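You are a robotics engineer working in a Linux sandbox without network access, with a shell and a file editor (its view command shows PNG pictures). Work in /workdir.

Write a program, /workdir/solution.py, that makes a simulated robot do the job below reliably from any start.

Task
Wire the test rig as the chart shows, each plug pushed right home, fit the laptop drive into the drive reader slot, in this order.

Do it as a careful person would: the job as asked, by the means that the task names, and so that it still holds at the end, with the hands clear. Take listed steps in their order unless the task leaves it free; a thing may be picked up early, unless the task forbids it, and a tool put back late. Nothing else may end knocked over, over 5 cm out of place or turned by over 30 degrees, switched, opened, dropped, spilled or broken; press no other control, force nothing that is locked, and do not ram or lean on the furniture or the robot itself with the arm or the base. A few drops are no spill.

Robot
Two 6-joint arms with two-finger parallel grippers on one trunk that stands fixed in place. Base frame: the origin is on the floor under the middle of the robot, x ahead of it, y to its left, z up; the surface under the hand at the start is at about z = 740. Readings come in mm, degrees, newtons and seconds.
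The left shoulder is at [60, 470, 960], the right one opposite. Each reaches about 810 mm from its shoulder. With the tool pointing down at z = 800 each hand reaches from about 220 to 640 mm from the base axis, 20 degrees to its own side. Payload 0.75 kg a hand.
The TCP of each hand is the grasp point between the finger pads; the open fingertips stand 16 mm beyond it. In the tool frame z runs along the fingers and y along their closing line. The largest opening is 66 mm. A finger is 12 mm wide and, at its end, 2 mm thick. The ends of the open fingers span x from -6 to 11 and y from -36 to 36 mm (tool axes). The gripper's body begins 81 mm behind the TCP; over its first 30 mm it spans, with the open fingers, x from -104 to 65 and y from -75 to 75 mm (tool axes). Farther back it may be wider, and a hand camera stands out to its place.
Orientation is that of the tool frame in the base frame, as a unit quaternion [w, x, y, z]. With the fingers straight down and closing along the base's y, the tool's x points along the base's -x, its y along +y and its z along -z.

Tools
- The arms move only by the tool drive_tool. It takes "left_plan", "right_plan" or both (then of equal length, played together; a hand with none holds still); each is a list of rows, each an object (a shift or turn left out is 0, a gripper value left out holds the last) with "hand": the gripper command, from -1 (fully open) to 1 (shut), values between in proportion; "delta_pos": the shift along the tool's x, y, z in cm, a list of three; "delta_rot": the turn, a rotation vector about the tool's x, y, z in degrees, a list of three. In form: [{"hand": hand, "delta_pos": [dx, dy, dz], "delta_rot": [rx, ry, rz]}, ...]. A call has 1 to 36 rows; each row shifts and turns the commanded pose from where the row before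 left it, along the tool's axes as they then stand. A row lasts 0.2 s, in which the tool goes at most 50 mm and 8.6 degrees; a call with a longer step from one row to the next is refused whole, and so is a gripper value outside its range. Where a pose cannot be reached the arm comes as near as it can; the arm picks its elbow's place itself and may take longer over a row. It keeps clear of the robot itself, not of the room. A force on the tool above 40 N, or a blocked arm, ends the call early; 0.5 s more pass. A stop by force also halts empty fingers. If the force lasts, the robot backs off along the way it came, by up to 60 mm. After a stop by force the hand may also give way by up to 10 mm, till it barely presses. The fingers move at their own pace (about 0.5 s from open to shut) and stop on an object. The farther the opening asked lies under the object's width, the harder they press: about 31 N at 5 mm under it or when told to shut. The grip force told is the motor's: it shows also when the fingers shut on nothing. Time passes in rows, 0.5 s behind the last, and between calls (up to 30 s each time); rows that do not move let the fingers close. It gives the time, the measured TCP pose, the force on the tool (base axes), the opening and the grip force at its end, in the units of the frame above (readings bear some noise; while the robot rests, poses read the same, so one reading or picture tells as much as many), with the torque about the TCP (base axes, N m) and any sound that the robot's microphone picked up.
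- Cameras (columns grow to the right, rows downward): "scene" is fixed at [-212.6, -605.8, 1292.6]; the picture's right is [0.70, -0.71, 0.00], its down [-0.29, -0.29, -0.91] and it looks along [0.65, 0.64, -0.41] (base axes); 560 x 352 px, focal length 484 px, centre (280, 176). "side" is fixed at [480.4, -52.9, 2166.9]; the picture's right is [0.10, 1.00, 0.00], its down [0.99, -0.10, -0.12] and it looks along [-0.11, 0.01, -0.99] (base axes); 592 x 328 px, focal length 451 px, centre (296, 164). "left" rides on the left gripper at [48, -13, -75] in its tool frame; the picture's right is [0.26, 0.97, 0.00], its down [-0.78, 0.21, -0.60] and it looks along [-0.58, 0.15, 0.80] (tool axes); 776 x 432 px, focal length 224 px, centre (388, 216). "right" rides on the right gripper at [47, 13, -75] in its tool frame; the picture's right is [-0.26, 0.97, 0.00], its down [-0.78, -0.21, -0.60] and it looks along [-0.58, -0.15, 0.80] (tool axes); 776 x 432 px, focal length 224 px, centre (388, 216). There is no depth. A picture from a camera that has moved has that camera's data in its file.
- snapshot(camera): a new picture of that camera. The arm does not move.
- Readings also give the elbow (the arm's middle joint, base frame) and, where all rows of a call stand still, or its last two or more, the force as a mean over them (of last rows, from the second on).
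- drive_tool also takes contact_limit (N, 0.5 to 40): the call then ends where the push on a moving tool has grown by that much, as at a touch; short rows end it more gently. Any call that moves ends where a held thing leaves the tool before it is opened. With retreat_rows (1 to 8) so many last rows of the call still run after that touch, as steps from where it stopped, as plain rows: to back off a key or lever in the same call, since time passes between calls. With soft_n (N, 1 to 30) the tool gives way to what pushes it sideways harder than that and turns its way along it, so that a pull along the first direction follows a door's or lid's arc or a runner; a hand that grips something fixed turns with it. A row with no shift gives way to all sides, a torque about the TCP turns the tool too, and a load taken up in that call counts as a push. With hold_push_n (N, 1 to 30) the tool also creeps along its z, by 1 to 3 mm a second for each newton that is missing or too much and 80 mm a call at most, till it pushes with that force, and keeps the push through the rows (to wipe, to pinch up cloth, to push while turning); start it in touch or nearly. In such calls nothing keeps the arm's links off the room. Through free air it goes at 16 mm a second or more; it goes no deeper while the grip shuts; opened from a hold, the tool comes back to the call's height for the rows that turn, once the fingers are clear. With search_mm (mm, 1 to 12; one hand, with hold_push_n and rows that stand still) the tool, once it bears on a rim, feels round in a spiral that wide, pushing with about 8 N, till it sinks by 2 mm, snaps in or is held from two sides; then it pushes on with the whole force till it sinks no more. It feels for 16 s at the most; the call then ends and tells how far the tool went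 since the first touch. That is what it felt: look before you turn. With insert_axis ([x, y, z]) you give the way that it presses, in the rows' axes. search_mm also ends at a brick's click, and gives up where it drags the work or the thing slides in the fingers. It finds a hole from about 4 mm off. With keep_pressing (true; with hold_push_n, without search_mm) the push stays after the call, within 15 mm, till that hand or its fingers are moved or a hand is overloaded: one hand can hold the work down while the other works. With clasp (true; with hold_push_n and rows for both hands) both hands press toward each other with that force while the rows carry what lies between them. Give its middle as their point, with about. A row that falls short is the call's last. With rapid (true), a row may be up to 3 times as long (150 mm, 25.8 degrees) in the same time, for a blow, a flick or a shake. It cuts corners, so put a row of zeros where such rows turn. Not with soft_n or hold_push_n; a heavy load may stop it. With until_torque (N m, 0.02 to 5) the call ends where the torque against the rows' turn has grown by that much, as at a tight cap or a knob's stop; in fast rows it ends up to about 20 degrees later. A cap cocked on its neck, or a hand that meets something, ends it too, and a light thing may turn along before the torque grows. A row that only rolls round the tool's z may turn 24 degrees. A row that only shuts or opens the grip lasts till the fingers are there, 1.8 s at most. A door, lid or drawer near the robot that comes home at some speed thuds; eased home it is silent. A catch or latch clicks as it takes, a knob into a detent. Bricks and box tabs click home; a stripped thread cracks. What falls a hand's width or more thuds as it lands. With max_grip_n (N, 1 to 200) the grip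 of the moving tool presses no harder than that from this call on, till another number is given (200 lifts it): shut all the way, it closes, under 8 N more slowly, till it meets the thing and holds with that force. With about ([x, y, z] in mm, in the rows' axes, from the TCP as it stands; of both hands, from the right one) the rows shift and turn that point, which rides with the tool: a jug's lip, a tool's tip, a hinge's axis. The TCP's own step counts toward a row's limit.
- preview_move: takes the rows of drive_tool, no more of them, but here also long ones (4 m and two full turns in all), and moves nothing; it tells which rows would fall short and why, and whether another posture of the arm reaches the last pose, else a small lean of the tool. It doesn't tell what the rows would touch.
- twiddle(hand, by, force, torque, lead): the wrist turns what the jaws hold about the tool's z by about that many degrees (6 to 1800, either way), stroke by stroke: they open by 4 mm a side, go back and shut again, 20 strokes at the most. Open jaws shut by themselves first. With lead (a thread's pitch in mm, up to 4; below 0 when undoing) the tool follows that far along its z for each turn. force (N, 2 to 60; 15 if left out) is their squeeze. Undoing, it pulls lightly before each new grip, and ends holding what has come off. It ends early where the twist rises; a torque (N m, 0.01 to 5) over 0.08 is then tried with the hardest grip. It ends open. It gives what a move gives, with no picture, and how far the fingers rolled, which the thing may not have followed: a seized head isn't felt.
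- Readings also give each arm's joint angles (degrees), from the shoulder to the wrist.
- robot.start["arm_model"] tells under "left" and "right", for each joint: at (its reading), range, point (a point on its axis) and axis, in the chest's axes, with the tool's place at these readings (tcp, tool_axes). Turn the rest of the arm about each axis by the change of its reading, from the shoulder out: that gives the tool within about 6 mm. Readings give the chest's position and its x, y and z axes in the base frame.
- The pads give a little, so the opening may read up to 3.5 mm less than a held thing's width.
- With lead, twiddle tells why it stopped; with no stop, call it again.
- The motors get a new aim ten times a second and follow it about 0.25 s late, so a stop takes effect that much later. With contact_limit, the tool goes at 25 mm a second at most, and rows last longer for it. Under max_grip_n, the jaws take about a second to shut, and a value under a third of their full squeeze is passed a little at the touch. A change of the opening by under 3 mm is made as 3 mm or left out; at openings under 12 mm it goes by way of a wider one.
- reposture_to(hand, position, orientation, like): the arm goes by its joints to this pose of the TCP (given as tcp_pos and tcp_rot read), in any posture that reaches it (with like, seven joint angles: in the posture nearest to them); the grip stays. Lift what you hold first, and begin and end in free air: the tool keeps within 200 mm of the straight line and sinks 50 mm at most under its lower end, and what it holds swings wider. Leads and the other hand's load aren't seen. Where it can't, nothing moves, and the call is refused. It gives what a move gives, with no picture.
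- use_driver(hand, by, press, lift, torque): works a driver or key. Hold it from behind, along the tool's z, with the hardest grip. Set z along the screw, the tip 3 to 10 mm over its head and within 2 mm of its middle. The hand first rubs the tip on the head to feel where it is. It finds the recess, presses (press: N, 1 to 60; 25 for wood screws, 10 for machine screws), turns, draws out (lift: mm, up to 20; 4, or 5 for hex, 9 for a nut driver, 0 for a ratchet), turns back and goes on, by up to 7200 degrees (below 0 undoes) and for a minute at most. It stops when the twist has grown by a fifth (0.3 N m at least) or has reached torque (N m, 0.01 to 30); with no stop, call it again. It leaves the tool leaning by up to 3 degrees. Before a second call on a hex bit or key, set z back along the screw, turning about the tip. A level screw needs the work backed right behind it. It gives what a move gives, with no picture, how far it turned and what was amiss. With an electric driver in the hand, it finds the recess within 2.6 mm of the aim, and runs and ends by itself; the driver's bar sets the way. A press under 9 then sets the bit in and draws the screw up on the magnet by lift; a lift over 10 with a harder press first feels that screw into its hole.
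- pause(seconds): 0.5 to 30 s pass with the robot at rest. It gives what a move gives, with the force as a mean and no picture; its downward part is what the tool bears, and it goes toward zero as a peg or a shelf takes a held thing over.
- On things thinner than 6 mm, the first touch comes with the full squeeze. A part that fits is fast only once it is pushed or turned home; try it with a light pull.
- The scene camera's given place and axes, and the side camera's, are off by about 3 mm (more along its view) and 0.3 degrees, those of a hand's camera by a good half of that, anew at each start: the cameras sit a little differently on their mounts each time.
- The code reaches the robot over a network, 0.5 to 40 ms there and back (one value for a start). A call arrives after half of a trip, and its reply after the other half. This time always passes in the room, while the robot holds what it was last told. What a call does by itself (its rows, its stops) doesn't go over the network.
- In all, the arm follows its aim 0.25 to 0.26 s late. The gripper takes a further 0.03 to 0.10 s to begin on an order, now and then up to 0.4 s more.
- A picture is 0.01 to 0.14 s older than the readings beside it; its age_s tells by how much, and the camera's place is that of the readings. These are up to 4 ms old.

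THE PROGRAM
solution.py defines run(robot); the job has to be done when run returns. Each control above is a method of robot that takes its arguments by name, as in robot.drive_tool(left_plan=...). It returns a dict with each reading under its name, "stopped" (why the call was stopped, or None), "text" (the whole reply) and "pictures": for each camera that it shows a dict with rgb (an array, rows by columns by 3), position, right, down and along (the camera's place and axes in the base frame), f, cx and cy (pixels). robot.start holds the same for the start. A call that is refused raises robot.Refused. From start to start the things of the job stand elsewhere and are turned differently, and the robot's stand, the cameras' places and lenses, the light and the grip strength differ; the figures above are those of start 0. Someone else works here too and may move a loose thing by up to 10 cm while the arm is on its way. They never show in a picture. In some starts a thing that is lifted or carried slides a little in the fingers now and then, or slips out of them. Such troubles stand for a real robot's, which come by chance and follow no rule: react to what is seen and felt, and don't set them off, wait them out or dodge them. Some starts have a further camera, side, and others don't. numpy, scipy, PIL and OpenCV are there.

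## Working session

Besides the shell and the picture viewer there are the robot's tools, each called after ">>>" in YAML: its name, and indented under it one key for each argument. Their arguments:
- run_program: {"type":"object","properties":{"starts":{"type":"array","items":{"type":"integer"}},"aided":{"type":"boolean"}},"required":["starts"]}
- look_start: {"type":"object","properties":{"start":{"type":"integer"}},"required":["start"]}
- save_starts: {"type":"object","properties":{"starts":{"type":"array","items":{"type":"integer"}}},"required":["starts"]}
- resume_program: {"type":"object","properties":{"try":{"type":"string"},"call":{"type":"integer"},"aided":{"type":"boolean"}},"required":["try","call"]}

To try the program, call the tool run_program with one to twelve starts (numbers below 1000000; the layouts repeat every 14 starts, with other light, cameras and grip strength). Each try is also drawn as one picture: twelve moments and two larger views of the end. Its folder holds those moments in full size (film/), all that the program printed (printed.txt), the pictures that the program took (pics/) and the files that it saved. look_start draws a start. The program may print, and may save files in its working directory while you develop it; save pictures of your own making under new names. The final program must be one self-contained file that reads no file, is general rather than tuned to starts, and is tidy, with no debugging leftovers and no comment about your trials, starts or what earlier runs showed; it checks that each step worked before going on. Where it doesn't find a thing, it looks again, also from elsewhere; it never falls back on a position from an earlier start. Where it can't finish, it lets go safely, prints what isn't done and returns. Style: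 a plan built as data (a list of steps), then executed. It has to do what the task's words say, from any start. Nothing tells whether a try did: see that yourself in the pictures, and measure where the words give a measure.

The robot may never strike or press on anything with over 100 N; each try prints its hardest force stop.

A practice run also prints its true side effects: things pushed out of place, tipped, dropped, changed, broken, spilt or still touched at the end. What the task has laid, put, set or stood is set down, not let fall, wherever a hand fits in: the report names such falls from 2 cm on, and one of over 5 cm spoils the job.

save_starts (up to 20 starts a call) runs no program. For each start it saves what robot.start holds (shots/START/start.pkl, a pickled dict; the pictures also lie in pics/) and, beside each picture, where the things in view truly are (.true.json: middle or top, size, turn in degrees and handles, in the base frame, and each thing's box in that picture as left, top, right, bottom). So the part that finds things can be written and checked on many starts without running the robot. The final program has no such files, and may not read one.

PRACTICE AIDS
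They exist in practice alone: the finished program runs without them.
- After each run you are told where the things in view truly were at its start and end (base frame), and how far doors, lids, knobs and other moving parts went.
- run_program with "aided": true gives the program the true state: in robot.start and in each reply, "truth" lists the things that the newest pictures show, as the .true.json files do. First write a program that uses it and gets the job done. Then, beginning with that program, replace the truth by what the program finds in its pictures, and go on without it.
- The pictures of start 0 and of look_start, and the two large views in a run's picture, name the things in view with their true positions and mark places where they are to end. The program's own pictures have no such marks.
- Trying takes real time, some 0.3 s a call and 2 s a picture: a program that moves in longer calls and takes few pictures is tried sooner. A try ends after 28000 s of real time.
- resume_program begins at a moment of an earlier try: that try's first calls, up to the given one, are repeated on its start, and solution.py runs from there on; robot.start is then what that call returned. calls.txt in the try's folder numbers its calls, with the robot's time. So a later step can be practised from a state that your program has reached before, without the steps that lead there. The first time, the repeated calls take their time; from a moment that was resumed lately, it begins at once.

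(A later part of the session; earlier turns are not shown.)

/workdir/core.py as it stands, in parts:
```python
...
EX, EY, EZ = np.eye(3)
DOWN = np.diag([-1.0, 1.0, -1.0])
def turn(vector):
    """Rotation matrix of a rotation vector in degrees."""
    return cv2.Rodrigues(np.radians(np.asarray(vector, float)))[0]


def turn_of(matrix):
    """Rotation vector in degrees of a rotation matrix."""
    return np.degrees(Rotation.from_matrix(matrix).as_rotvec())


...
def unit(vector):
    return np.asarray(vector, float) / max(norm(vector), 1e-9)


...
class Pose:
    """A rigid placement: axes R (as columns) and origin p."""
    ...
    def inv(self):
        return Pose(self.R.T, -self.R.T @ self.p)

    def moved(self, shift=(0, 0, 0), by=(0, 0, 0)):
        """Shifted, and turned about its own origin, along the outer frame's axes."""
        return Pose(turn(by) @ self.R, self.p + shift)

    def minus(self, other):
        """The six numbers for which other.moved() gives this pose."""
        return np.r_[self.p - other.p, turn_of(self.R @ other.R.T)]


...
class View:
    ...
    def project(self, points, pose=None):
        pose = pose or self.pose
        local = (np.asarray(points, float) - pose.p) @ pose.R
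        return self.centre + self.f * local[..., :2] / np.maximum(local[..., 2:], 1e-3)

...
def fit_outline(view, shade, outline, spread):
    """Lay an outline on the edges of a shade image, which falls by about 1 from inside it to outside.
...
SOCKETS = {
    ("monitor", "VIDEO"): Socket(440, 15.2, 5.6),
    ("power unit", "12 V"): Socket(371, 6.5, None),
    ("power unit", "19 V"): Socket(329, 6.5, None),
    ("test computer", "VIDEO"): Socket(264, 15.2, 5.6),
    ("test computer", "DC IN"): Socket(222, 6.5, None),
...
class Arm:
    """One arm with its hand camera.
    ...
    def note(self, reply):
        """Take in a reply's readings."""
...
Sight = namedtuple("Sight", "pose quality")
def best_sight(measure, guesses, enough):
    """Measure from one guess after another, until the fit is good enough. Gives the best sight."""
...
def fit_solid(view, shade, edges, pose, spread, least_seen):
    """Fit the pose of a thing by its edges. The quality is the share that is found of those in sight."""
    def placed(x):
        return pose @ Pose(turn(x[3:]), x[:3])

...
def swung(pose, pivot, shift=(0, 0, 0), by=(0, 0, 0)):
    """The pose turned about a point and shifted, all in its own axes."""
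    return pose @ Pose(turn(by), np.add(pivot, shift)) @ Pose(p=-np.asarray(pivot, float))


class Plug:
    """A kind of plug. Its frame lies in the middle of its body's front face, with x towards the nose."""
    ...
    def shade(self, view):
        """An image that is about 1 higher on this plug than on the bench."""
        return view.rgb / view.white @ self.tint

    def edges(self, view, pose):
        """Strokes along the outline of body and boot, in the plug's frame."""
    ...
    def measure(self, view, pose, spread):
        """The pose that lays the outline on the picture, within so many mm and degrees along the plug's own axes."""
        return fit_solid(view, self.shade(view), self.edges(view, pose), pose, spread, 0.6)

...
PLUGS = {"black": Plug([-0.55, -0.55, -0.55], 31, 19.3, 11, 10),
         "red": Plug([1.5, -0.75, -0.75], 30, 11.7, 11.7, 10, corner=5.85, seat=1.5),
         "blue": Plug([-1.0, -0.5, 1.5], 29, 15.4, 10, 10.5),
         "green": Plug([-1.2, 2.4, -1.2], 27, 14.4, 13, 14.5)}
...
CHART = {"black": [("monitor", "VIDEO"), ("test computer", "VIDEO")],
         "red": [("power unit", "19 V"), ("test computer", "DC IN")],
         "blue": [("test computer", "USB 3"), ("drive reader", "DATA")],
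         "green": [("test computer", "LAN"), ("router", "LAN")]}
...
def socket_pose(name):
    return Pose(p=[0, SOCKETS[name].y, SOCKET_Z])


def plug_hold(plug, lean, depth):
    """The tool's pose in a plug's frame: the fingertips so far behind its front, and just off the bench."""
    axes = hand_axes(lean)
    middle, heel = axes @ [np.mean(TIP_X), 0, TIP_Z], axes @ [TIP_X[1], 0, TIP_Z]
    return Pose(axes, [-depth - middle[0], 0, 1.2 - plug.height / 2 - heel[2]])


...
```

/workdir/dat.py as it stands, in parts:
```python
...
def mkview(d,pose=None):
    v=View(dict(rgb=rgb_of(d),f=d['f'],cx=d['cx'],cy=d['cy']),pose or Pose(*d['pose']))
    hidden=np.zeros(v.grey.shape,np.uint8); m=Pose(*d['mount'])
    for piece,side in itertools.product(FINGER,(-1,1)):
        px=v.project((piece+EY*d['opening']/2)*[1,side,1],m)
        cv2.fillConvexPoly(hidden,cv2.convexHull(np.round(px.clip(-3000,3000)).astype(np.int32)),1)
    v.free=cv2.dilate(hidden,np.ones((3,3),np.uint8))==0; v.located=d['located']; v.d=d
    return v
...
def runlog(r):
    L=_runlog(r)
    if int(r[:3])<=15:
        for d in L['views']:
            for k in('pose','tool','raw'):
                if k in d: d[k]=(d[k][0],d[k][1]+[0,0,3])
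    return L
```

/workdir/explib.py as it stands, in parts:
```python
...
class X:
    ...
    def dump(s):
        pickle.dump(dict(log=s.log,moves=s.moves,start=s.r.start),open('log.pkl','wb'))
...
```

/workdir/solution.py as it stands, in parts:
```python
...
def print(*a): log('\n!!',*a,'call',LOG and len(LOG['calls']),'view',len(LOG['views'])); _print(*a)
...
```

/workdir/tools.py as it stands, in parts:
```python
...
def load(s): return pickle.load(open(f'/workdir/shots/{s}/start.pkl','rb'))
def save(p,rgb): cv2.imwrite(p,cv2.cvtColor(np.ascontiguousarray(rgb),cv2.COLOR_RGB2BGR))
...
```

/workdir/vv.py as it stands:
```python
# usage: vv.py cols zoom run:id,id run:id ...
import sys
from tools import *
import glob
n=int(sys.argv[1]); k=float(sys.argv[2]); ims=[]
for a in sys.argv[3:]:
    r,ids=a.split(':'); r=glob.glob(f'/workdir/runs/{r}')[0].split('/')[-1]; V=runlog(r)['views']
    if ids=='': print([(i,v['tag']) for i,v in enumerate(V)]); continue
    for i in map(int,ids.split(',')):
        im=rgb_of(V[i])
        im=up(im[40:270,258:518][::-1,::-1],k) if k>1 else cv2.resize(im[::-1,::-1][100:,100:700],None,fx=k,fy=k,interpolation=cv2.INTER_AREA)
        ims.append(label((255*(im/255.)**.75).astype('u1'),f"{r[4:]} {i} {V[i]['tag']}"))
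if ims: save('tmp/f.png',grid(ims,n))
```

View /workdir/tmp/f.png

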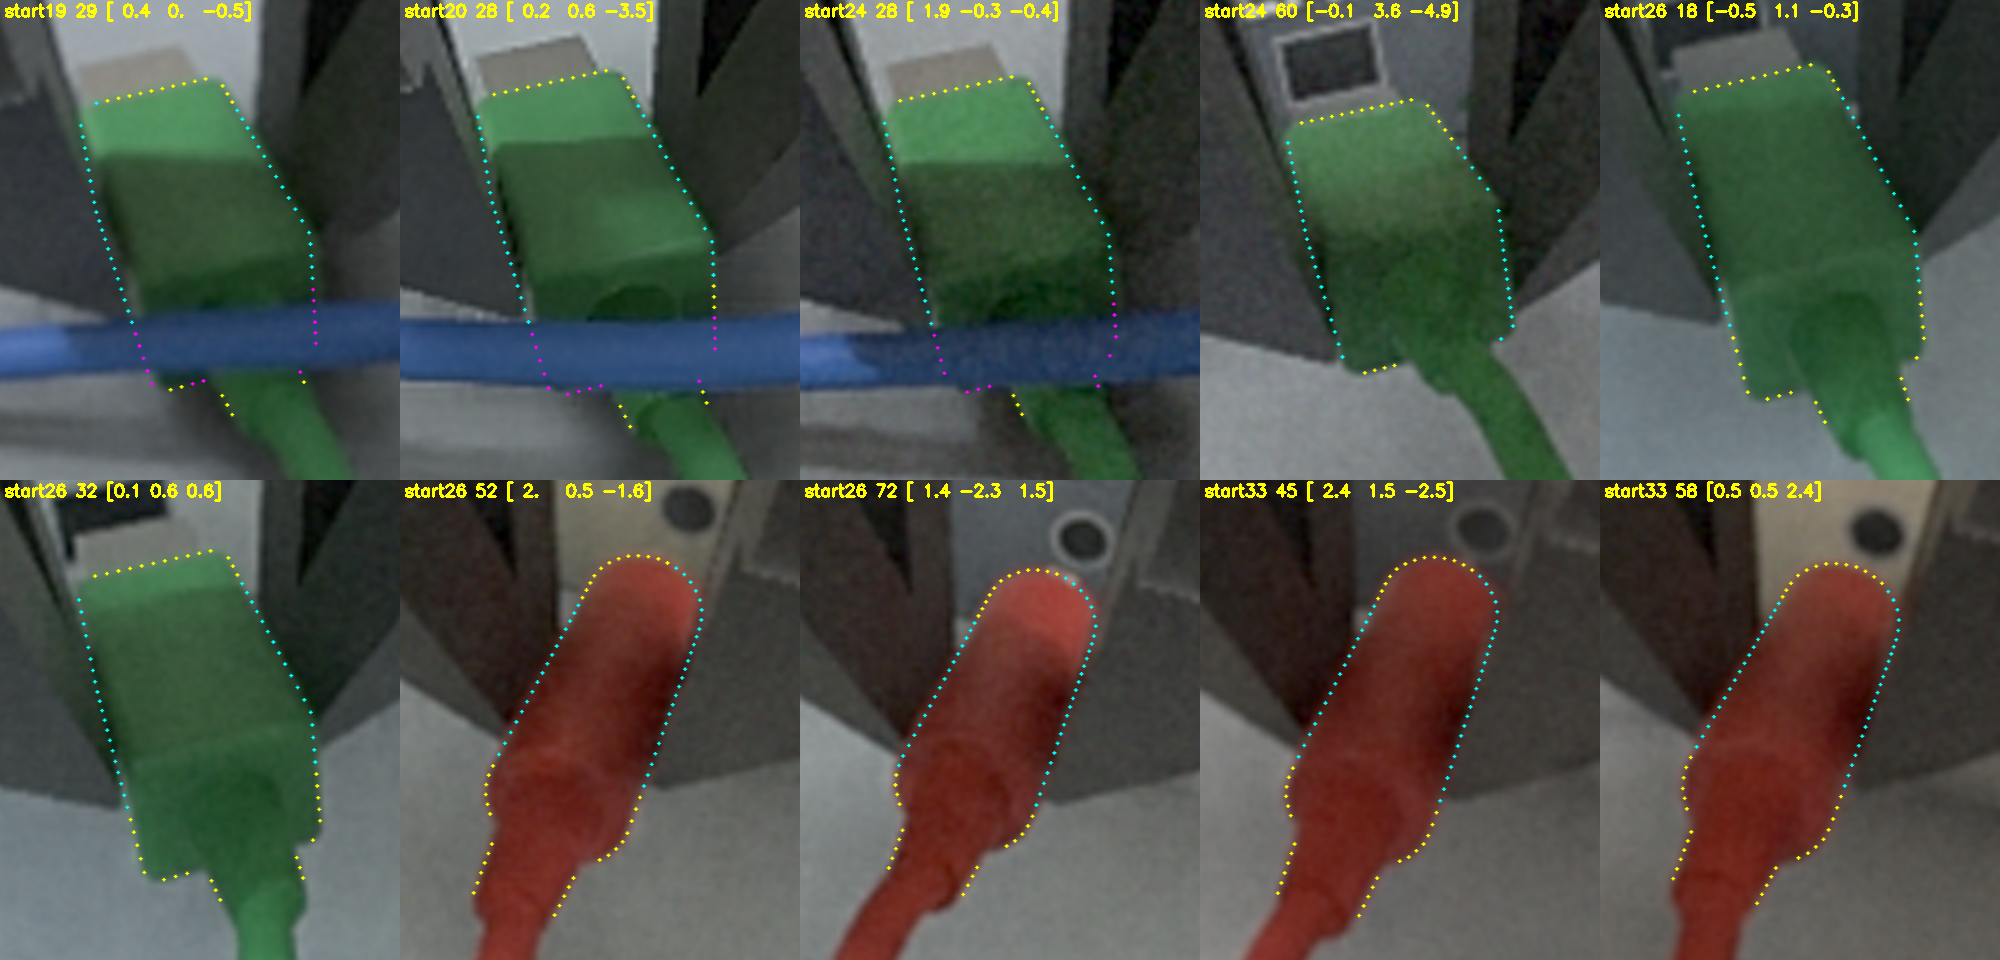

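```bash
cd /workdir && python sm.py 021_start26 021_start29 021_start33 021_start36 021_start40 | cut -c1-250
```

```text
##### 021_start26 gre96 blu0 gre-96 red222 blu138 red329 red222 bla264 bla440 | drive grips 1 lowerings 2 ['[-0.2,-2.4,1.9,-0.0,-0.1,-0.5] 1.00'] ['wired 8 t 782.2']
== red 222 [-66.6,240.5] -35 t=357 hazard [0.0,0.0] view 53
 grasp left cost 0.1 [-21.1,0.0,13.2] 25 48
 above [-0.3,-0.1,0.0,-0.8,7.0,2.5] 1.00
 near [-1.1,-0.3,0.7,-1.5,8.9,2.8] 1.00
 down [0.6,-1.2,0.5,0.7,0.5,0.2] grip 10.6  hold 0.57 [1.3,-0.1,-0.5,-0.0,6.1,-0.4]  SLID
 draw out 40
  hold 0.65 [2.6,0.5,-1.4,0.0,-5.0,-0.2]  SLID  hold 0.64 [1.4,0.2,-0.7,0.1,-2.0,-0.4]  SLID  hold 0.68 [0.5,0.0,-0.3,0.1,-0.4,-0.1]   hold 0.66 [-0.2,0.1,0.2,0.0,-0.2,0.2] 
  at [222.0,0.0] [-1.8,-0.6,-0.9] [-0.1,-0.8,-0.0] [1.6,0.5,-0.0] 5.8/21 6.0/8 6.0/29 6.1/26 6.2/20 6.2/34 6.2/36 6.2/34 6.1/22 6.2/38 6.2/36 6.0/2 NOSNAP STOP
  hold 0.68 [0.5,-0.0,-0.4,-0.0,-0.6,-0.2]   hold 0.66 [-0.6,0.1,0.4,-0.0,0.4,0.4] 
  at [222.0,0.0] [-2.4,-0.2,-0.1] [-0.5,-0.1,-0.2] [1.8,1.2,1.3] 6.1/6 6.1/26 6.2/31 6.2/32 6.3/37 6.2/35 6.2/39 5.7/12 NOSNAP STOP
  hold 0.66 [0.7,-0.1,-0.5,-0.0,-0.2,-0.5]   hold 0.66 [-0.1,0.1,0.1,0.0,-0.6,0.0] 
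  at [222.0,-1.0] [-2.0,0.4,-0.8] [-0.0,-0.8,-0.4] [2.5,0.0,0.6] 6.5/20 6.7/28 6.8/25 6.8/24 6.8/37 6.9/37 6.6/12 NOSNAP STOP
  hold 0.67 [-0.3,-0.2,-0.1,-0.0,1.3,-0.3]   hold 0.66 [-0.5,0.0,0.4,0.0,0.3,0.3] 
  at [223.0,0.0] [-2.2,-0.1,0.8] [-0.2,1.3,-0.1] [1.6,-0.2,0.7] 5.6/18 5.6/25 5.7/25 5.8/25 5.8/23 5.9/35 5.9/38 5.9/28 6.0/17 5.6/6 NOSNAP STOP
  hold 0.65 [0.5,0.0,-0.5,-0.0,0.1,0.0]   hold 0.66 [-0.8,0.0,0.4,0.0,0.7,0.4] 
  at [221.0,0.0] [-1.9,-0.0,-0.4] [-0.4,0.8,0.3] [1.4,0.0,0.6] 5.6/13 5.6/22 5.7/27 5.8/15 5.8/37 5.8/31 5.9/31 5.9/38 6.0/33 6.0/29 6.0/37 5.5/11 NOSNAP STOP
  hold 0.66 [0.2,-0.1,-0.9,0.0,1.6,-0.2]   hold 0.66 [-0.5,0.1,0.3,0.0,0.2,0.2] 
  at [222.0,1.0] [-1.1,-0.3,0.1] [-0.2,1.8,-0.2] [1.4,0.2,0.7] 5.2/12 5.4/25 5.4/25 5.5/32 5.5/27 5.5/35 5.7/34 6.0/38 6.0/22 5.1/12 NOSNAP STOP
  hold 0.70 [0.4,-0.0,-0.2,0.0,-2.2,0.1]   hold 0.69 [-0.6,0.1,0.2,-0.0,0.4,0.4] 
  at [222.0,0.0] [-2.9,0.2,0.5] [-0.3,-1.7,0.6] [2.0,-0.8,-1.1] 6.4/22 8.6/25 9.8/31 10.5/33 14.3/28 snap
##### 021_start29 blu138 red222 gre96 blu0 gre-96 red329 bla264 bla440 bla264 bla264 bla264 bla264 | drive grips 1 lowerings 1 ['[0.1,-1.7,1.5,0.1,-0.0,1.0] 1.00'] ['wired 8 t 716.5']
== black 264 [-90.5,248.9] -55 t=444 hazard [4.3,4.3] view 64
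 grasp right cost 1.9 [-22.4,0.0,13.0] 15 48
 above [-2.7,-0.1,3.2,-6.5,10.0,2.9] 0.96
 near [-2.4,-0.2,2.2,-7.1,9.3,3.0] 0.96
 landed [2.3,4.6,8.2,0.8,-0.6,-0.2]
 drag 22 [24.2,-14.0,0.0]
 landed [1.3,2.2,9.2,0.2,-0.9,0.5]
!! Trouble with plug 8 of 8: something lay in the way beside a black plug call 295 view 68
== black 264 [-84.4,246.7] -27 t=517 hazard [4.3,4.3] view 72
 grasp right cost 0.1 [-25.1,0.0,13.5] 25 48
 above [-2.0,0.0,1.0,-3.8,9.6,2.0] 1.00
 near [-1.7,0.1,0.7,-3.4,9.2,2.2] 0.96
 down [0.3,0.3,-0.5,0.4,-0.4,0.1] grip 19.2  hold 0.69 [1.6,-0.1,-0.9,-1.3,7.9,0.6]  SLID
  hold 0.66 [3.2,0.1,2.9,-0.4,-12.3,0.4]  SLID  hold 0.77 [-4.8,-0.1,-1.4,-1.4,12.8,-1.2]  SLID  hold 0.77 [1.5,-0.0,-0.6,-0.2,-0.9,0.2]  SLID  hold 0.67 [2.1,0.0,1.4,-0.0,-6.2,0.7]  SLID  hold 0.80 [-3.7,-0.0,-0.5,-0.2,7.4,-1.0]  SLID
!! Trouble with plug 8 of 8: a black plug does not sit still in the fingers call 340 view 81
##### 021_start33 gre-96 blu0 gre96 blu138 red222 bla264 red329 bla440 | drive grips 5 lowerings 10 ['[-0.1,-2.8,0.6,-0.1,-0.1,-0.4] 1.00'] ['wired 8 t 794.2']
== black 440 [-43.5,426.2] 40 t=405 hazard [0.0,0.0] view 59
 grasp left cost -0.1 [-16.1,0.0,13.5] 25 48
 above [-0.8,-0.2,0.3,-0.2,0.5,-0.3] 0.77
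 near [0.3,0.6,-0.3,3.5,-2.1,-0.2] 0.95
 down [-0.3,-0.5,0.1,0.6,0.7,-0.1] grip 18.8  hold 0.73 [0.5,0.3,-0.4,-0.6,-0.8,-0.0] 
  hold 0.98 [-0.5,0.1,0.2,0.0,1.5,1.0]   hold 0.89 [0.1,0.3,-0.1,0.3,-0.1,0.4] 
  at [440.0,0.0] [-2.5,-0.3,-0.1] [0.0,1.2,1.5] [1.3,-0.9,-0.7] 2.8/13 3.8/16 5.3/22 6.2/27 10.3/23 snap
!! Trouble with the fitting of the drive: the drive does not stay seated call 423 view 96
##### 021_start36 blu138 gre96 blu0 gre-96 red329 red222 bla264 bla440 | drive grips 1 lowerings 2 ['[-0.0,-2.6,1.2,0.0,-0.1,0.0] 1.00'] ['wired 8 t 558.8']
##### 021_start40 gre96 blu0 gre-96 red222 red329 gre96 blu138 red222 bla264 bla440 | drive grips 5 lowerings 5 ['[0.1,-0.9,1.5,-0.0,-0.1,0.4] 1.00'] ['wired 8 t 834.6']
== green 96 [-53.3,1.2] -12 t=59 hazard [0.0,0.5] view 13
 grasp right cost 0.0 [-16.1,0.0,12.5] 25 48
 above [-0.5,0.0,0.2,0.2,-0.0,-0.2] 1.00
 near [-0.3,-0.0,0.1,-1.1,-0.5,-0.4] 0.97
 down [0.8,0.5,-0.3,-0.4,0.7,0.1] grip 14.0  hold 0.80 [0.5,0.2,0.4,-0.7,-1.5,0.9] 
 draw out -30
  hold 0.94 [-1.3,-0.2,3.4,0.0,-29.9,-2.0]  SLID
!! Trouble with plug 1 of 8: a plug has slid too far in the fingers call 46 view 18
== black 440 [-108.3,422.7] 57 t=504 hazard [0.0,0.0] view 67
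 grasp left cost -0.1 [-16.1,0.0,13.5] 25 48
 above [-1.6,-0.6,0.6,0.2,1.8,0.2] 1.00
 near [-0.3,-0.3,-0.4,1.8,-0.3,0.4] 1.00
 down [1.3,0.2,-0.1,1.1,0.7,-0.1] grip 19.0  hold 0.98 [0.6,0.6,0.1,-0.5,1.0,0.8] NL
  hold 0.93 [-0.3,0.1,0.1,0.0,0.6,0.6]   hold 0.91 [0.1,0.1,-0.1,0.0,-0.2,0.0] 
  at [440.0,0.0] [-2.3,-0.6,0.2] [-0.4,0.8,0.7] [1.4,-0.2,-0.7] 2.5/12 3.8/18 5.1/22 6.4/26 10.5/24 snap
!! Trouble with the fitting of the drive: the drive does not stay seated call 462 view 102
```

```bash
cd /workdir && cat > mkhb.py <<'EOF'
# in-hand benchmark with truth from the tool's pose after the snap
from dat import *
import pickle
class R: pass
out=[]
for r in sorted(glob.glob('runs/019_*')+glob.glob('runs/02[0-9]_*')):
    r=r.split('/')[-1]; L=runlog(r); V=L['views']; C=L['calls']; rb=R(); rb.start=L['start']
    A={s:Arm(rb,s) for s in('left','right')}
    for g,d in enumerate(V):
        if not (d['tag'] or '').endswith('gripped') or not V[g-1]['tag'].endswith('near'): continue
        c=d['tag'].split()[0]; p=PLUGS[c]; j=g+1
        while j<len(V) and V[j]['tag'] in('pre','close'): j+=1
        if j==g+1 or j>=len(V): continue
        snaps=[k for k in range(V[j-1]['call'],V[j]['call']) if 'snap' in str(C[k][2].get('heard'))]
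        if not snaps: continue
        a=A[d['side']]; a.state=V[j-1]['state']; a.note(C[snaps[0]+1][2]); T=a.tool
        name=min(CHART[c],key=lambda n:abs(SOCKETS[n].y-T.p[1]))
        truth=T.inv@socket_pose(name).moved(EX*p.seat)
        tool=Pose(*d['tool']); lean=np.degrees(np.arcsin(np.hypot(*tool.R[:2,2])))
        vn=mkview(V[g-1])
        s=best_sight(lambda gs:p.measure(vn,gs,(3,3,1,3,6,4)),[tool@plug_hold(p,lean,dd).inv for dd in(13,18,10,22)],.9)
        out.append(dict(r=r,c=c,g=g,truth=truth,near=tool.inv@s.pose,nq=s.quality,lean=lean,views=[{k:v for k,v in V[i].items()} for i in range(g,j)]))
pickle.dump(out,open('tmp/hb.pkl','wb')); print(len(out))
for c in PLUGS:
    a=np.array([(o['truth'].inv@o['near']).minus(Pose(p=EX*0)) for o in out if o['c']==c])
    print(c,len(a),'median',np.median(a,0),'\n   mad',1.48*np.median(np.abs(a-np.median(a,0)),0),'max',np.abs(a).max(0))
EOF
python mkhb.py
```

```text
177
black 44 median [ 0.79 -0.44 -0.75  1.29 -0.88 -0.5 ] 
   mad [0.68 1.6  0.57 0.87 1.09 0.91] max [1.86 3.25 2.68 3.2  5.39 2.13]
red 44 median [-2.01 -0.29  0.95  1.25  1.61  0.1 ] 
   mad [0.63 0.66 0.87 1.14 1.94 0.62] max [6.97 4.24 4.77 4.02 6.88 2.63]
blue 44 median [-0.12 -0.13 -0.27 -1.04  0.08  0.38] 
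   mad [0.83 0.77 0.63 1.06 1.55 1.17] max [1.8  2.54 2.83 5.64 4.8  3.35]
green 45 median [-0.02 -0.33 -0.   -0.91 -1.06  0.07] 
   mad [0.82 0.91 0.5  1.41 2.21 0.79] max [2.38 2.1  2.05 5.98 4.43 3.13]
```

```bash
cd /workdir && cat > an34.py <<'EOF'
from dat import *
import pickle
D=pickle.load(open('tmp/hb.pkl','rb'))
def flat(o):
    n=o['near']; R=o['near'].R; pitch=np.degrees(np.arctan2(R[2,0],-R[0,0]))
    return Pose(turn(EY*pitch)@DOWN,[n.p[0],0,n.p[2]])
def fitw(v,p,pose,frame,spread,least=.35):
    e=p.edges(v,pose); rel=frame.inv@pose
    s=fit_solid(v,p.shade(v),rel(e),frame,spread,least)
    return Sight(s.pose@rel,s.quality)
def los(v,p,pose,tool,spread):
    pads=tool(EZ*10); d=unit(pads-v.pose.p); y=tool.R[:,1]; d=unit(d-y*(d@y))
    return fitw(v,p,pose,Pose(np.c_[d,y,np.cross(d,y)],pads),spread)
def pad(v,p,pose,tool,spread): return fitw(v,p,pose,Pose(pose.R,tool(EZ*10)),spread)
res={}
for o in D:
    p=PLUGS[o['c']]; e0=flat(o); vs=[mkview(d) for d in o['views'][:1]+o['views'][1:][-3:]]; T=[Pose(*v.d['tool']) for v in vs]
    def bias(v,s,k=.6): return s.pose.moved(k*unit(s.pose.p-v.pose.p))
    E={'near':e0}; e=e0
    for v,t in zip(vs,T): e=t.inv@bias(v,p.measure(v,t@e,(3,.4,2,.7,8,.7)))
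    E['seq']=e; v,t=vs[-1],T[-1]
    E['anch']=t.inv@bias(v,p.measure(v,t@e0,(3,.4,2,.7,8,.7)))
    E['pad']=t.inv@pad(v,p,t@e0,t,(1,.4,.6,.7,6,.7)).pose
    for sl in(.15,.4):
        for sp in (1.5,6): E['los%.2f,%.1f'%(sl,sp)]=t.inv@los(v,p,t@e0,t,(sl,.4,2,.7,sp,.7)).pose
    for k,e in E.items():
        m=o['truth'].inv@e; res.setdefault((o['c'],k),[]).append(np.r_[m(EX*p.nose)-EX*p.nose,turn_of(m.R)][[0,2,4]])
for k,a in sorted(res.items()):
    a=np.array(a); m=np.median(a,0); print('%-6s %-12s'%k,'median',m,'mad',1.48*np.median(np.abs(a-m),0),'p95',np.percentile(np.abs(a-m),95,0),'max',np.abs(a-m).max(0))
EOF
python an34.py
```

```text
black  anch         median [ 0.73 -0.34  0.44] mad [0.38 0.27 0.81] p95 [1.03 0.68 2.68] max [1.82 0.76 3.86]
black  los0.15,1.5  median [ 0.86 -0.24 -0.67] mad [0.67 0.35 1.01] p95 [1.15 0.76 2.  ] max [1.55 0.81 2.87]
black  los0.15,6.0  median [ 0.85 -0.25 -0.72] mad [0.65 0.34 1.08] p95 [1.15 0.79 2.09] max [1.55 0.83 2.96]
black  los0.40,1.5  median [ 0.55 -0.14 -0.22] mad [0.67 0.35 0.84] p95 [1.18 0.72 2.08] max [1.43 0.77 3.19]
black  los0.40,6.0  median [ 0.5  -0.14 -0.23] mad [0.65 0.35 0.97] p95 [1.02 0.72 2.39] max [1.41 0.79 3.36]
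black  near         median [ 0.78 -0.57 -0.89] mad [0.67 0.52 1.06] p95 [1.45 1.62 3.75] max [1.99 2.34 6.28]
black  pad          median [ 0.38 -0.1   0.03] mad [0.63 0.33 0.84] p95 [1.01 0.68 2.67] max [1.48 0.81 3.3 ]
black  seq          median [ 0.7  -0.35  0.47] mad [0.45 0.3  0.76] p95 [1.04 0.69 2.54] max [1.78 0.77 3.97]
blue   anch         median [ 0.13  0.08 -0.01] mad [0.39 0.3  0.87] p95 [0.88 0.64 1.56] max [1.26 0.75 1.68]
blue   los0.15,1.5  median [ 0.03  0.26 -0.85] mad [0.65 0.4  1.02] p95 [1.45 0.68 2.19] max [2.13 0.82 2.42]
blue   los0.15,6.0  median [ 0.04  0.3  -0.8 ] mad [0.66 0.36 1.01] p95 [1.44 0.68 2.24] max [2.16 0.83 2.37]
blue   los0.40,1.5  median [-0.15  0.28 -0.61] mad [0.57 0.37 1.07] p95 [1.4  0.68 1.91] max [1.83 0.73 2.24]
blue   los0.40,6.0  median [-0.06  0.3  -0.59] mad [0.53 0.39 1.08] p95 [1.35 0.64 1.88] max [1.8  0.73 2.08]
blue   near         median [-0.14 -0.17  0.08] mad [0.8  0.64 1.56] p95 [1.48 1.94 3.42] max [1.88 2.61 4.89]
blue   pad          median [-0.2   0.33 -0.55] mad [0.47 0.35 0.82] p95 [1.06 0.63 1.59] max [1.67 0.76 1.9 ]
blue   seq          median [0.07 0.12 0.06] mad [0.37 0.3  0.85] p95 [0.85 0.6  1.67] max [1.55 0.69 1.79]
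green  anch         median [ 0.13  0.37 -0.2 ] mad [0.49 0.45 1.29] p95 [1.2  1.03 1.98] max [1.72 1.37 3.21]
green  los0.15,1.5  median [ 0.03  0.59 -1.19] mad [0.91 0.47 1.03] p95 [1.39 0.97 2.37] max [2.59 1.09 2.83]
green  los0.15,6.0  median [ 0.03  0.65 -1.2 ] mad [0.9  0.54 1.11] p95 [1.39 1.02 2.54] max [2.48 1.47 2.76]
green  los0.40,1.5  median [ 0.03  0.6  -1.12] mad [0.75 0.45 0.94] p95 [1.19 1.01 2.22] max [2.14 1.12 2.85]
green  los0.40,6.0  median [ 0.04  0.66 -1.11] mad [0.69 0.5  0.87] p95 [1.22 1.02 2.42] max [2.34 1.38 2.54]
green  near         median [-0.03  0.12 -1.05] mad [0.85 0.81 2.22] p95 [1.55 1.46 3.58] max [2.34 3.23 5.5 ]
green  pad          median [ 0.03  0.65 -0.97] mad [0.61 0.48 0.89] p95 [1.07 1.04 2.16] max [1.86 1.35 2.67]
green  seq          median [ 0.03  0.35 -0.15] mad [0.56 0.47 1.06] p95 [1.35 1.07 2.2 ] max [1.78 1.3  3.35]
red    anch         median [-0.2   0.48 -0.79] mad [0.72 0.51 1.05] p95 [1.14 1.03 2.19] max [2.82 2.48 2.73]
red    los0.15,1.5  median [-1.79  1.08  0.88] mad [0.6  0.42 1.78] p95 [1.44 0.86 3.12] max [5.65 2.22 4.13]
red    los0.15,6.0  median [-1.79  1.11  0.83] mad [0.62 0.43 1.82] p95 [1.43 0.84 3.4 ] max [5.66 2.25 4.02]
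red    los0.40,1.5  median [-1.58  1.03  0.57] mad [0.55 0.5  1.75] p95 [1.56 0.86 2.61] max [4.7  2.25 4.37]
red    los0.40,6.0  median [-1.52  1.05  0.5 ] mad [0.58 0.45 1.62] p95 [1.54 0.87 3.03] max [4.67 2.29 4.19]
red    near         median [-1.99  0.65  1.62] mad [0.65 0.73 1.93] p95 [1.48 1.99 2.88] max [8.96 4.12 5.23]
red    pad          median [-1.19  0.93 -0.15] mad [0.62 0.47 1.67] p95 [1.51 1.19 3.18] max [4.73 4.86 5.31]
red    seq          median [-0.1   0.41 -1.11] mad [0.68 0.56 1.05] p95 [2.43 1.23 2.03] max [2.83 2.49 2.85]
```

```bash
cd /workdir && cat > an35.py <<'EOF'
from dat import *
import pickle
D=[o for o in pickle.load(open('tmp/hb.pkl','rb')) if o['c']=='red']
def flat(o):
    n=o['near']; R=o['near'].R; pitch=np.degrees(np.arctan2(R[2,0],-R[0,0]))
    return Pose(turn(EY*pitch)@DOWN,[n.p[0],0,n.p[2]])
for o in D: o['v']=mkview(o['views'][-1])
for dia,ln,bw in ((11.7,30,7.3),(11.4,30,7.3),(11.1,30,7.3),(11.4,29,7.3),(11.4,31,7.3),(11.4,30,7.0),(11.1,30,7.0)):
    core.BOOT_WIDTH=bw
    p=Plug([1.5,-.75,-.75],ln,dia,dia,10,corner=dia/2); a=[]
    for o in D:
        v=o['v']; t=Pose(*v.d['tool']); e=flat(o)
        for _ in range(2):
            s=p.measure(v,t@e,(3,.4,2,.7,8,.7)); e=t.inv@s.pose.moved(.6*unit(s.pose.p-v.pose.p))
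        m=(o['truth']@Pose(p=[-2,0,0])).inv@e; a.append(np.r_[m(EX*p.nose)-EX*p.nose,turn_of(m.R),s.quality][[0,2,4,6]])
    a=np.array(a); m=np.median(a,0); print(dia,ln,bw,'median',m,'mad',1.48*np.median(np.abs(a-m),0),'p95',np.percentile(np.abs(a-m),95,0),'max',np.abs(a-m).max(0))
    if dia==11.7:
        for o,x in zip(D,a):
            n=(o['truth']@Pose(p=[-2,0,0])).inv@flat(o)
            if np.abs(x-m)[:2].max()>1.2 or abs(n.p[0])>2: print('   ',o['r'],o['g'],x,'near',n.minus(Pose())[[0,2,4]],o['nq'])
EOF
python an35.py
```

```text
11.7 30 7.3 median [ 1.81  0.43 -0.94  0.81] mad [0.67 0.52 1.06 0.04] p95 [1.82 1.27 2.09 0.11] max [2.89 2.48 2.73 0.17]
    019_start15 48 [ 2.15  2.91 -3.66  0.77] near [ 0.84  2.09 -0.92] 1.0
    020_start20 49 [ 2.99 -0.87 -0.17  0.83] near [0.97 0.22 2.15] 1.0
    020_start26 102 [ 3.69  0.27 -0.36  0.73] near [-0.59  0.94  3.11] 1.0
    020_start27 45 [4.7  1.43 0.3  0.97] near [ 8.97  4.73 -0.19] 1.0
    021_start26 56 [ 3.91 -1.01 -0.52  0.69] near [-0.25  2.58  6.85] 0.9878048780487805
    021_start36 41 [ 0.42  0.86 -0.31  0.9 ] near [-0.3   0.5   0.41] 1.0
    021_start40 56 [ 3.35  0.04 -2.71  0.64] near [-0.65 -0.51 -0.  ] 1.0
11.4 30 7.3 median [ 0.71  1.13 -0.22  0.8 ] mad [0.69 0.54 1.01 0.04] p95 [1.97 1.16 1.98 0.12] max [2.66 2.54 2.89 0.19]
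11.1 30 7.3 median [-0.63  1.94  0.49  0.78] mad [0.64 0.46 1.11 0.04] p95 [2.43 1.12 1.9  0.12] max [2.57 2.57 3.8  0.14]
11.4 29 7.3 median [-0.22  2.13 -2.11  0.81] mad [0.7  0.55 1.19 0.03] p95 [2.02 1.1  1.93 0.12] max [2.67 2.46 2.92 0.18]
11.4 31 7.3 median [1.56 0.28 1.25 0.8 ] mad [0.67 0.55 0.95 0.03] p95 [1.97 1.25 1.83 0.11] max [2.72 2.53 2.95 0.18]
11.4 30 7.0 median [ 0.46  1.22 -0.04  0.81] mad [0.66 0.51 1.1  0.03] p95 [1.84 1.16 2.07 0.13] max [2.79 2.53 2.75 0.17]
11.1 30 7.0 median [-0.74  2.01  0.65  0.79] mad [0.65 0.47 0.93 0.05] p95 [2.02 1.08 1.78 0.12] max [2.64 2.54 3.6  0.15]
```

```bash
cd /workdir && cat > an36.py <<'EOF'
from dat import *
import pickle,time
D=pickle.load(open('tmp/hb.pkl','rb'))[::3]
rng=np.random.default_rng(1)
def meas(p,v,pose,least): return fit_solid(v,v.sh,p.edges(v,pose),pose,(3,.4,2,.7,8,.7),least)
rows=[]
for o in D:
    p=PLUGS[o['c']]; d=o['views'][-1]; v=mkview(d); t=Pose(*d['tool']); v.sh=p.shade(v)
    n=o['near']; R=n.R; e=Pose(turn(EY*np.degrees(np.arctan2(R[2,0],-R[0,0])))@DOWN,[n.p[0],0,n.p[2]])
    true=meas(p,v,meas(p,v,t@e,.35).pose,.35); pads=true.pose.inv(t(EZ*10))
    for along,pitch in ((0,0),(0,12),(0,-12),(0,25),(0,-25),(0,40),(0,-40),(0,55),(6,0),(-6,0),(11,0),(-11,0),(5,18),(-5,18),(5,-18),(-5,-18)):
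        g=swung(true.pose,pads,EX*along,EY*pitch); 
        ed=p.edges(v,g); placed=lambda x:g@Pose(turn(x[3:]),x[:3])
        f=fit_outline(v,v.sh,lambda x:v.project(placed(x)(ed)),np.array((3,.4,2,.7,8,.7)))
        m=(true.pose.inv@placed(f.x)).minus(Pose())
        rows.append((list(PLUGS).index(o['c']),len(rows)//16,along,pitch,np.nansum(f.found),np.isfinite(f.found).sum(),len(ed),m[0],m[2],m[4]))
np.save('tmp/slip.npy',np.array(rows))
EOF
time python an36.py; cat > an37.py <<'EOF'
import numpy as np
np.set_printoptions(suppress=True,linewidth=200,precision=2)
A=np.load('tmp/slip.npy'); ok=(np.abs(A[:,7])<2)&(np.abs(A[:,8])<1.5)&(np.abs(A[:,9])<4)
for k in range(16): print(A[k,2:4],ok[k::16].mean().round(2),end='; ')
print()
for c in range(4):
    s=A[:,0]==c; B=A[s]; o=ok[s]; bad=(np.abs(B[:,7])>4)|(np.abs(B[:,8])>3)|(np.abs(B[:,9])>8)
    print(c,'share ok',np.percentile((B[:,4]/B[:,5])[o],[0,5,50]),'bad',np.percentile((B[:,4]/B[:,5])[bad],[50,95,100]),'| seen ok',np.percentile((B[:,5]/B[:,6])[o],[0,5,50]))
    for least in(.35,.45,.6):
        q=B[:,4]/np.maximum(B[:,5],least*B[:,6]); print('   ',least,'ok',np.percentile(q[o],[0,5,50]),'bad',np.percentile(q[bad],[50,95,100]))
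EOF
python an37.py
```

```text
[0. 0.] 1.0; [ 0. 12.] 1.0; [  0. -12.] 0.98; [ 0. 25.] 0.42; [  0. -25.] 0.63; [ 0. 40.] 0.0; [  0. -40.] 0.12; [ 0. 55.] 0.0; [6. 0.] 1.0; [-6.  0.] 1.0; [11.  0.] 0.92; [-11.   0.] 0.85; [ 5. 18.] 0.76; [-5. 18.] 0.66; [  5. -18.] 0.97; [ -5. -18.] 0.63; 
0 share ok [0.85 0.88 0.92] bad [0.66 0.89 0.93] | seen ok [0.51 0.54 0.61]
    0.35 ok [0.85 0.88 0.92] bad [0.66 0.89 0.93]
    0.45 ok [0.85 0.88 0.92] bad [0.66 0.87 0.93]
    0.6 ok [0.81 0.85 0.91] bad [0.61 0.86 0.93]
1 share ok [0.87 0.91 1.  ] bad [0.41 0.67 0.84] | seen ok [0.36 0.44 0.49]
    0.35 ok [0.87 0.91 1.  ] bad [0.41 0.67 0.84]
    0.45 ok [0.77 0.89 1.  ] bad [0.37 0.59 0.71]
    0.6 ok [0.58 0.69 0.81] bad [0.3  0.49 0.55]
2 share ok [0.83 0.93 1.  ] bad [0.5  0.75 0.8 ] | seen ok [0.45 0.5  0.56]
    0.35 ok [0.83 0.93 1.  ] bad [0.5  0.74 0.8 ]
    0.45 ok [0.83 0.93 1.  ] bad [0.5  0.65 0.7 ]
    0.6 ok [0.76 0.81 0.93] bad [0.4  0.56 0.7 ]
3 share ok [0.82 0.88 1.  ] bad [0.54 0.75 0.79] | seen ok [0.41 0.44 0.49]
    0.35 ok [0.82 0.88 1.  ] bad [0.54 0.75 0.79]
    0.45 ok [0.82 0.88 0.99] bad [0.52 0.66 0.79]
    0.6 ok [0.68 0.71 0.79] bad [0.4  0.55 0.71]
real	0m13.370s
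user	0m25.801s
sys	0m0.196s
```

```bash
cd /workdir && grep -n "^==\|!!\|^check" runs/021_start29/log.txt | cut -c1-120; python vv.py 4 2 021_start29:64,65,66,67,72,74,75,76,77,78,79,80
```

```text
2:== blue 138 [-57.4, 131.2] 23 t=58 hazard [0.0, 0.2] view 13
10:== red 222 [-74.5, 280.3] 14 t=109 hazard [0.0, 0.2] view 20
17:== green 96 [-96.1, 62.2] 16 t=156 hazard [0.0, 0.3] view 26
25:== blue 0 [-17.5, 47.6] 3 t=205 hazard [0.3, 0.5] view 32
33:== green -96 [-90.8, -62.3] -54 t=252 hazard [0.2, 0.2] view 38
40:== red 329 [-96.6, 370.5] 49 t=300 hazard [0.0, 0.0] view 44
48:== black 264 [-64.1, 460.0] -28 t=351 hazard [0.0, 0.0] view 50
53:== black 440 [-110.8, 401.3] 40 t=394 hazard [0.1, 4.4] view 58
60:== black 264 [-90.5, 248.9] -55 t=444 hazard [4.3, 4.3] view 64
69:!! Trouble with plug 8 of 8: something lay in the way beside a black plug call 295 view 68
70:== black 264 [-56.8, 267.0] -51 t=475 hazard [4.8, 4.8] view 68
75:== black 264 [-84.4, 246.7] -27 t=517 hazard [4.3, 4.3] view 72
81:!! Trouble with plug 8 of 8: a black plug does not sit still in the fingers call 340 view 81
82:== black 264 [-69.1, 268.9] -9 t=561 hazard [4.4, 4.4] view 81
90:check black 440.0 [-0.9, -0.7, 0.4, -1.0, 1.3, -0.1] 0.89 True
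91:check red 329.0 [0.6, -0.1, -0.2, 0.1, -0.6, 0.2] 0.82 True
92:check black 264.0 [-1.9, -0.5, 0.2, 0.5, 0.3, 0.9] 0.86 True
93:check red 222.0 [1.1, 0.1, -0.0, -0.0, -0.1, -0.1] 0.80 True
94:check blue 138.0 [-0.7, 0.1, 0.2, 0.8, 0.8, -0.0] 0.86 True
95:check green 96.0 [-1.0, -0.3, 0.1, 0.6, 0.3, 0.2] 0.82 True
96:check blue 0.0 [-0.6, 0.4, 0.2, 0.8, 0.7, -0.1] 0.86 True
97:check green -96.0 [-0.8, 0.0, 0.1, 0.8, 0.4, -0.5] 0.82 True
```

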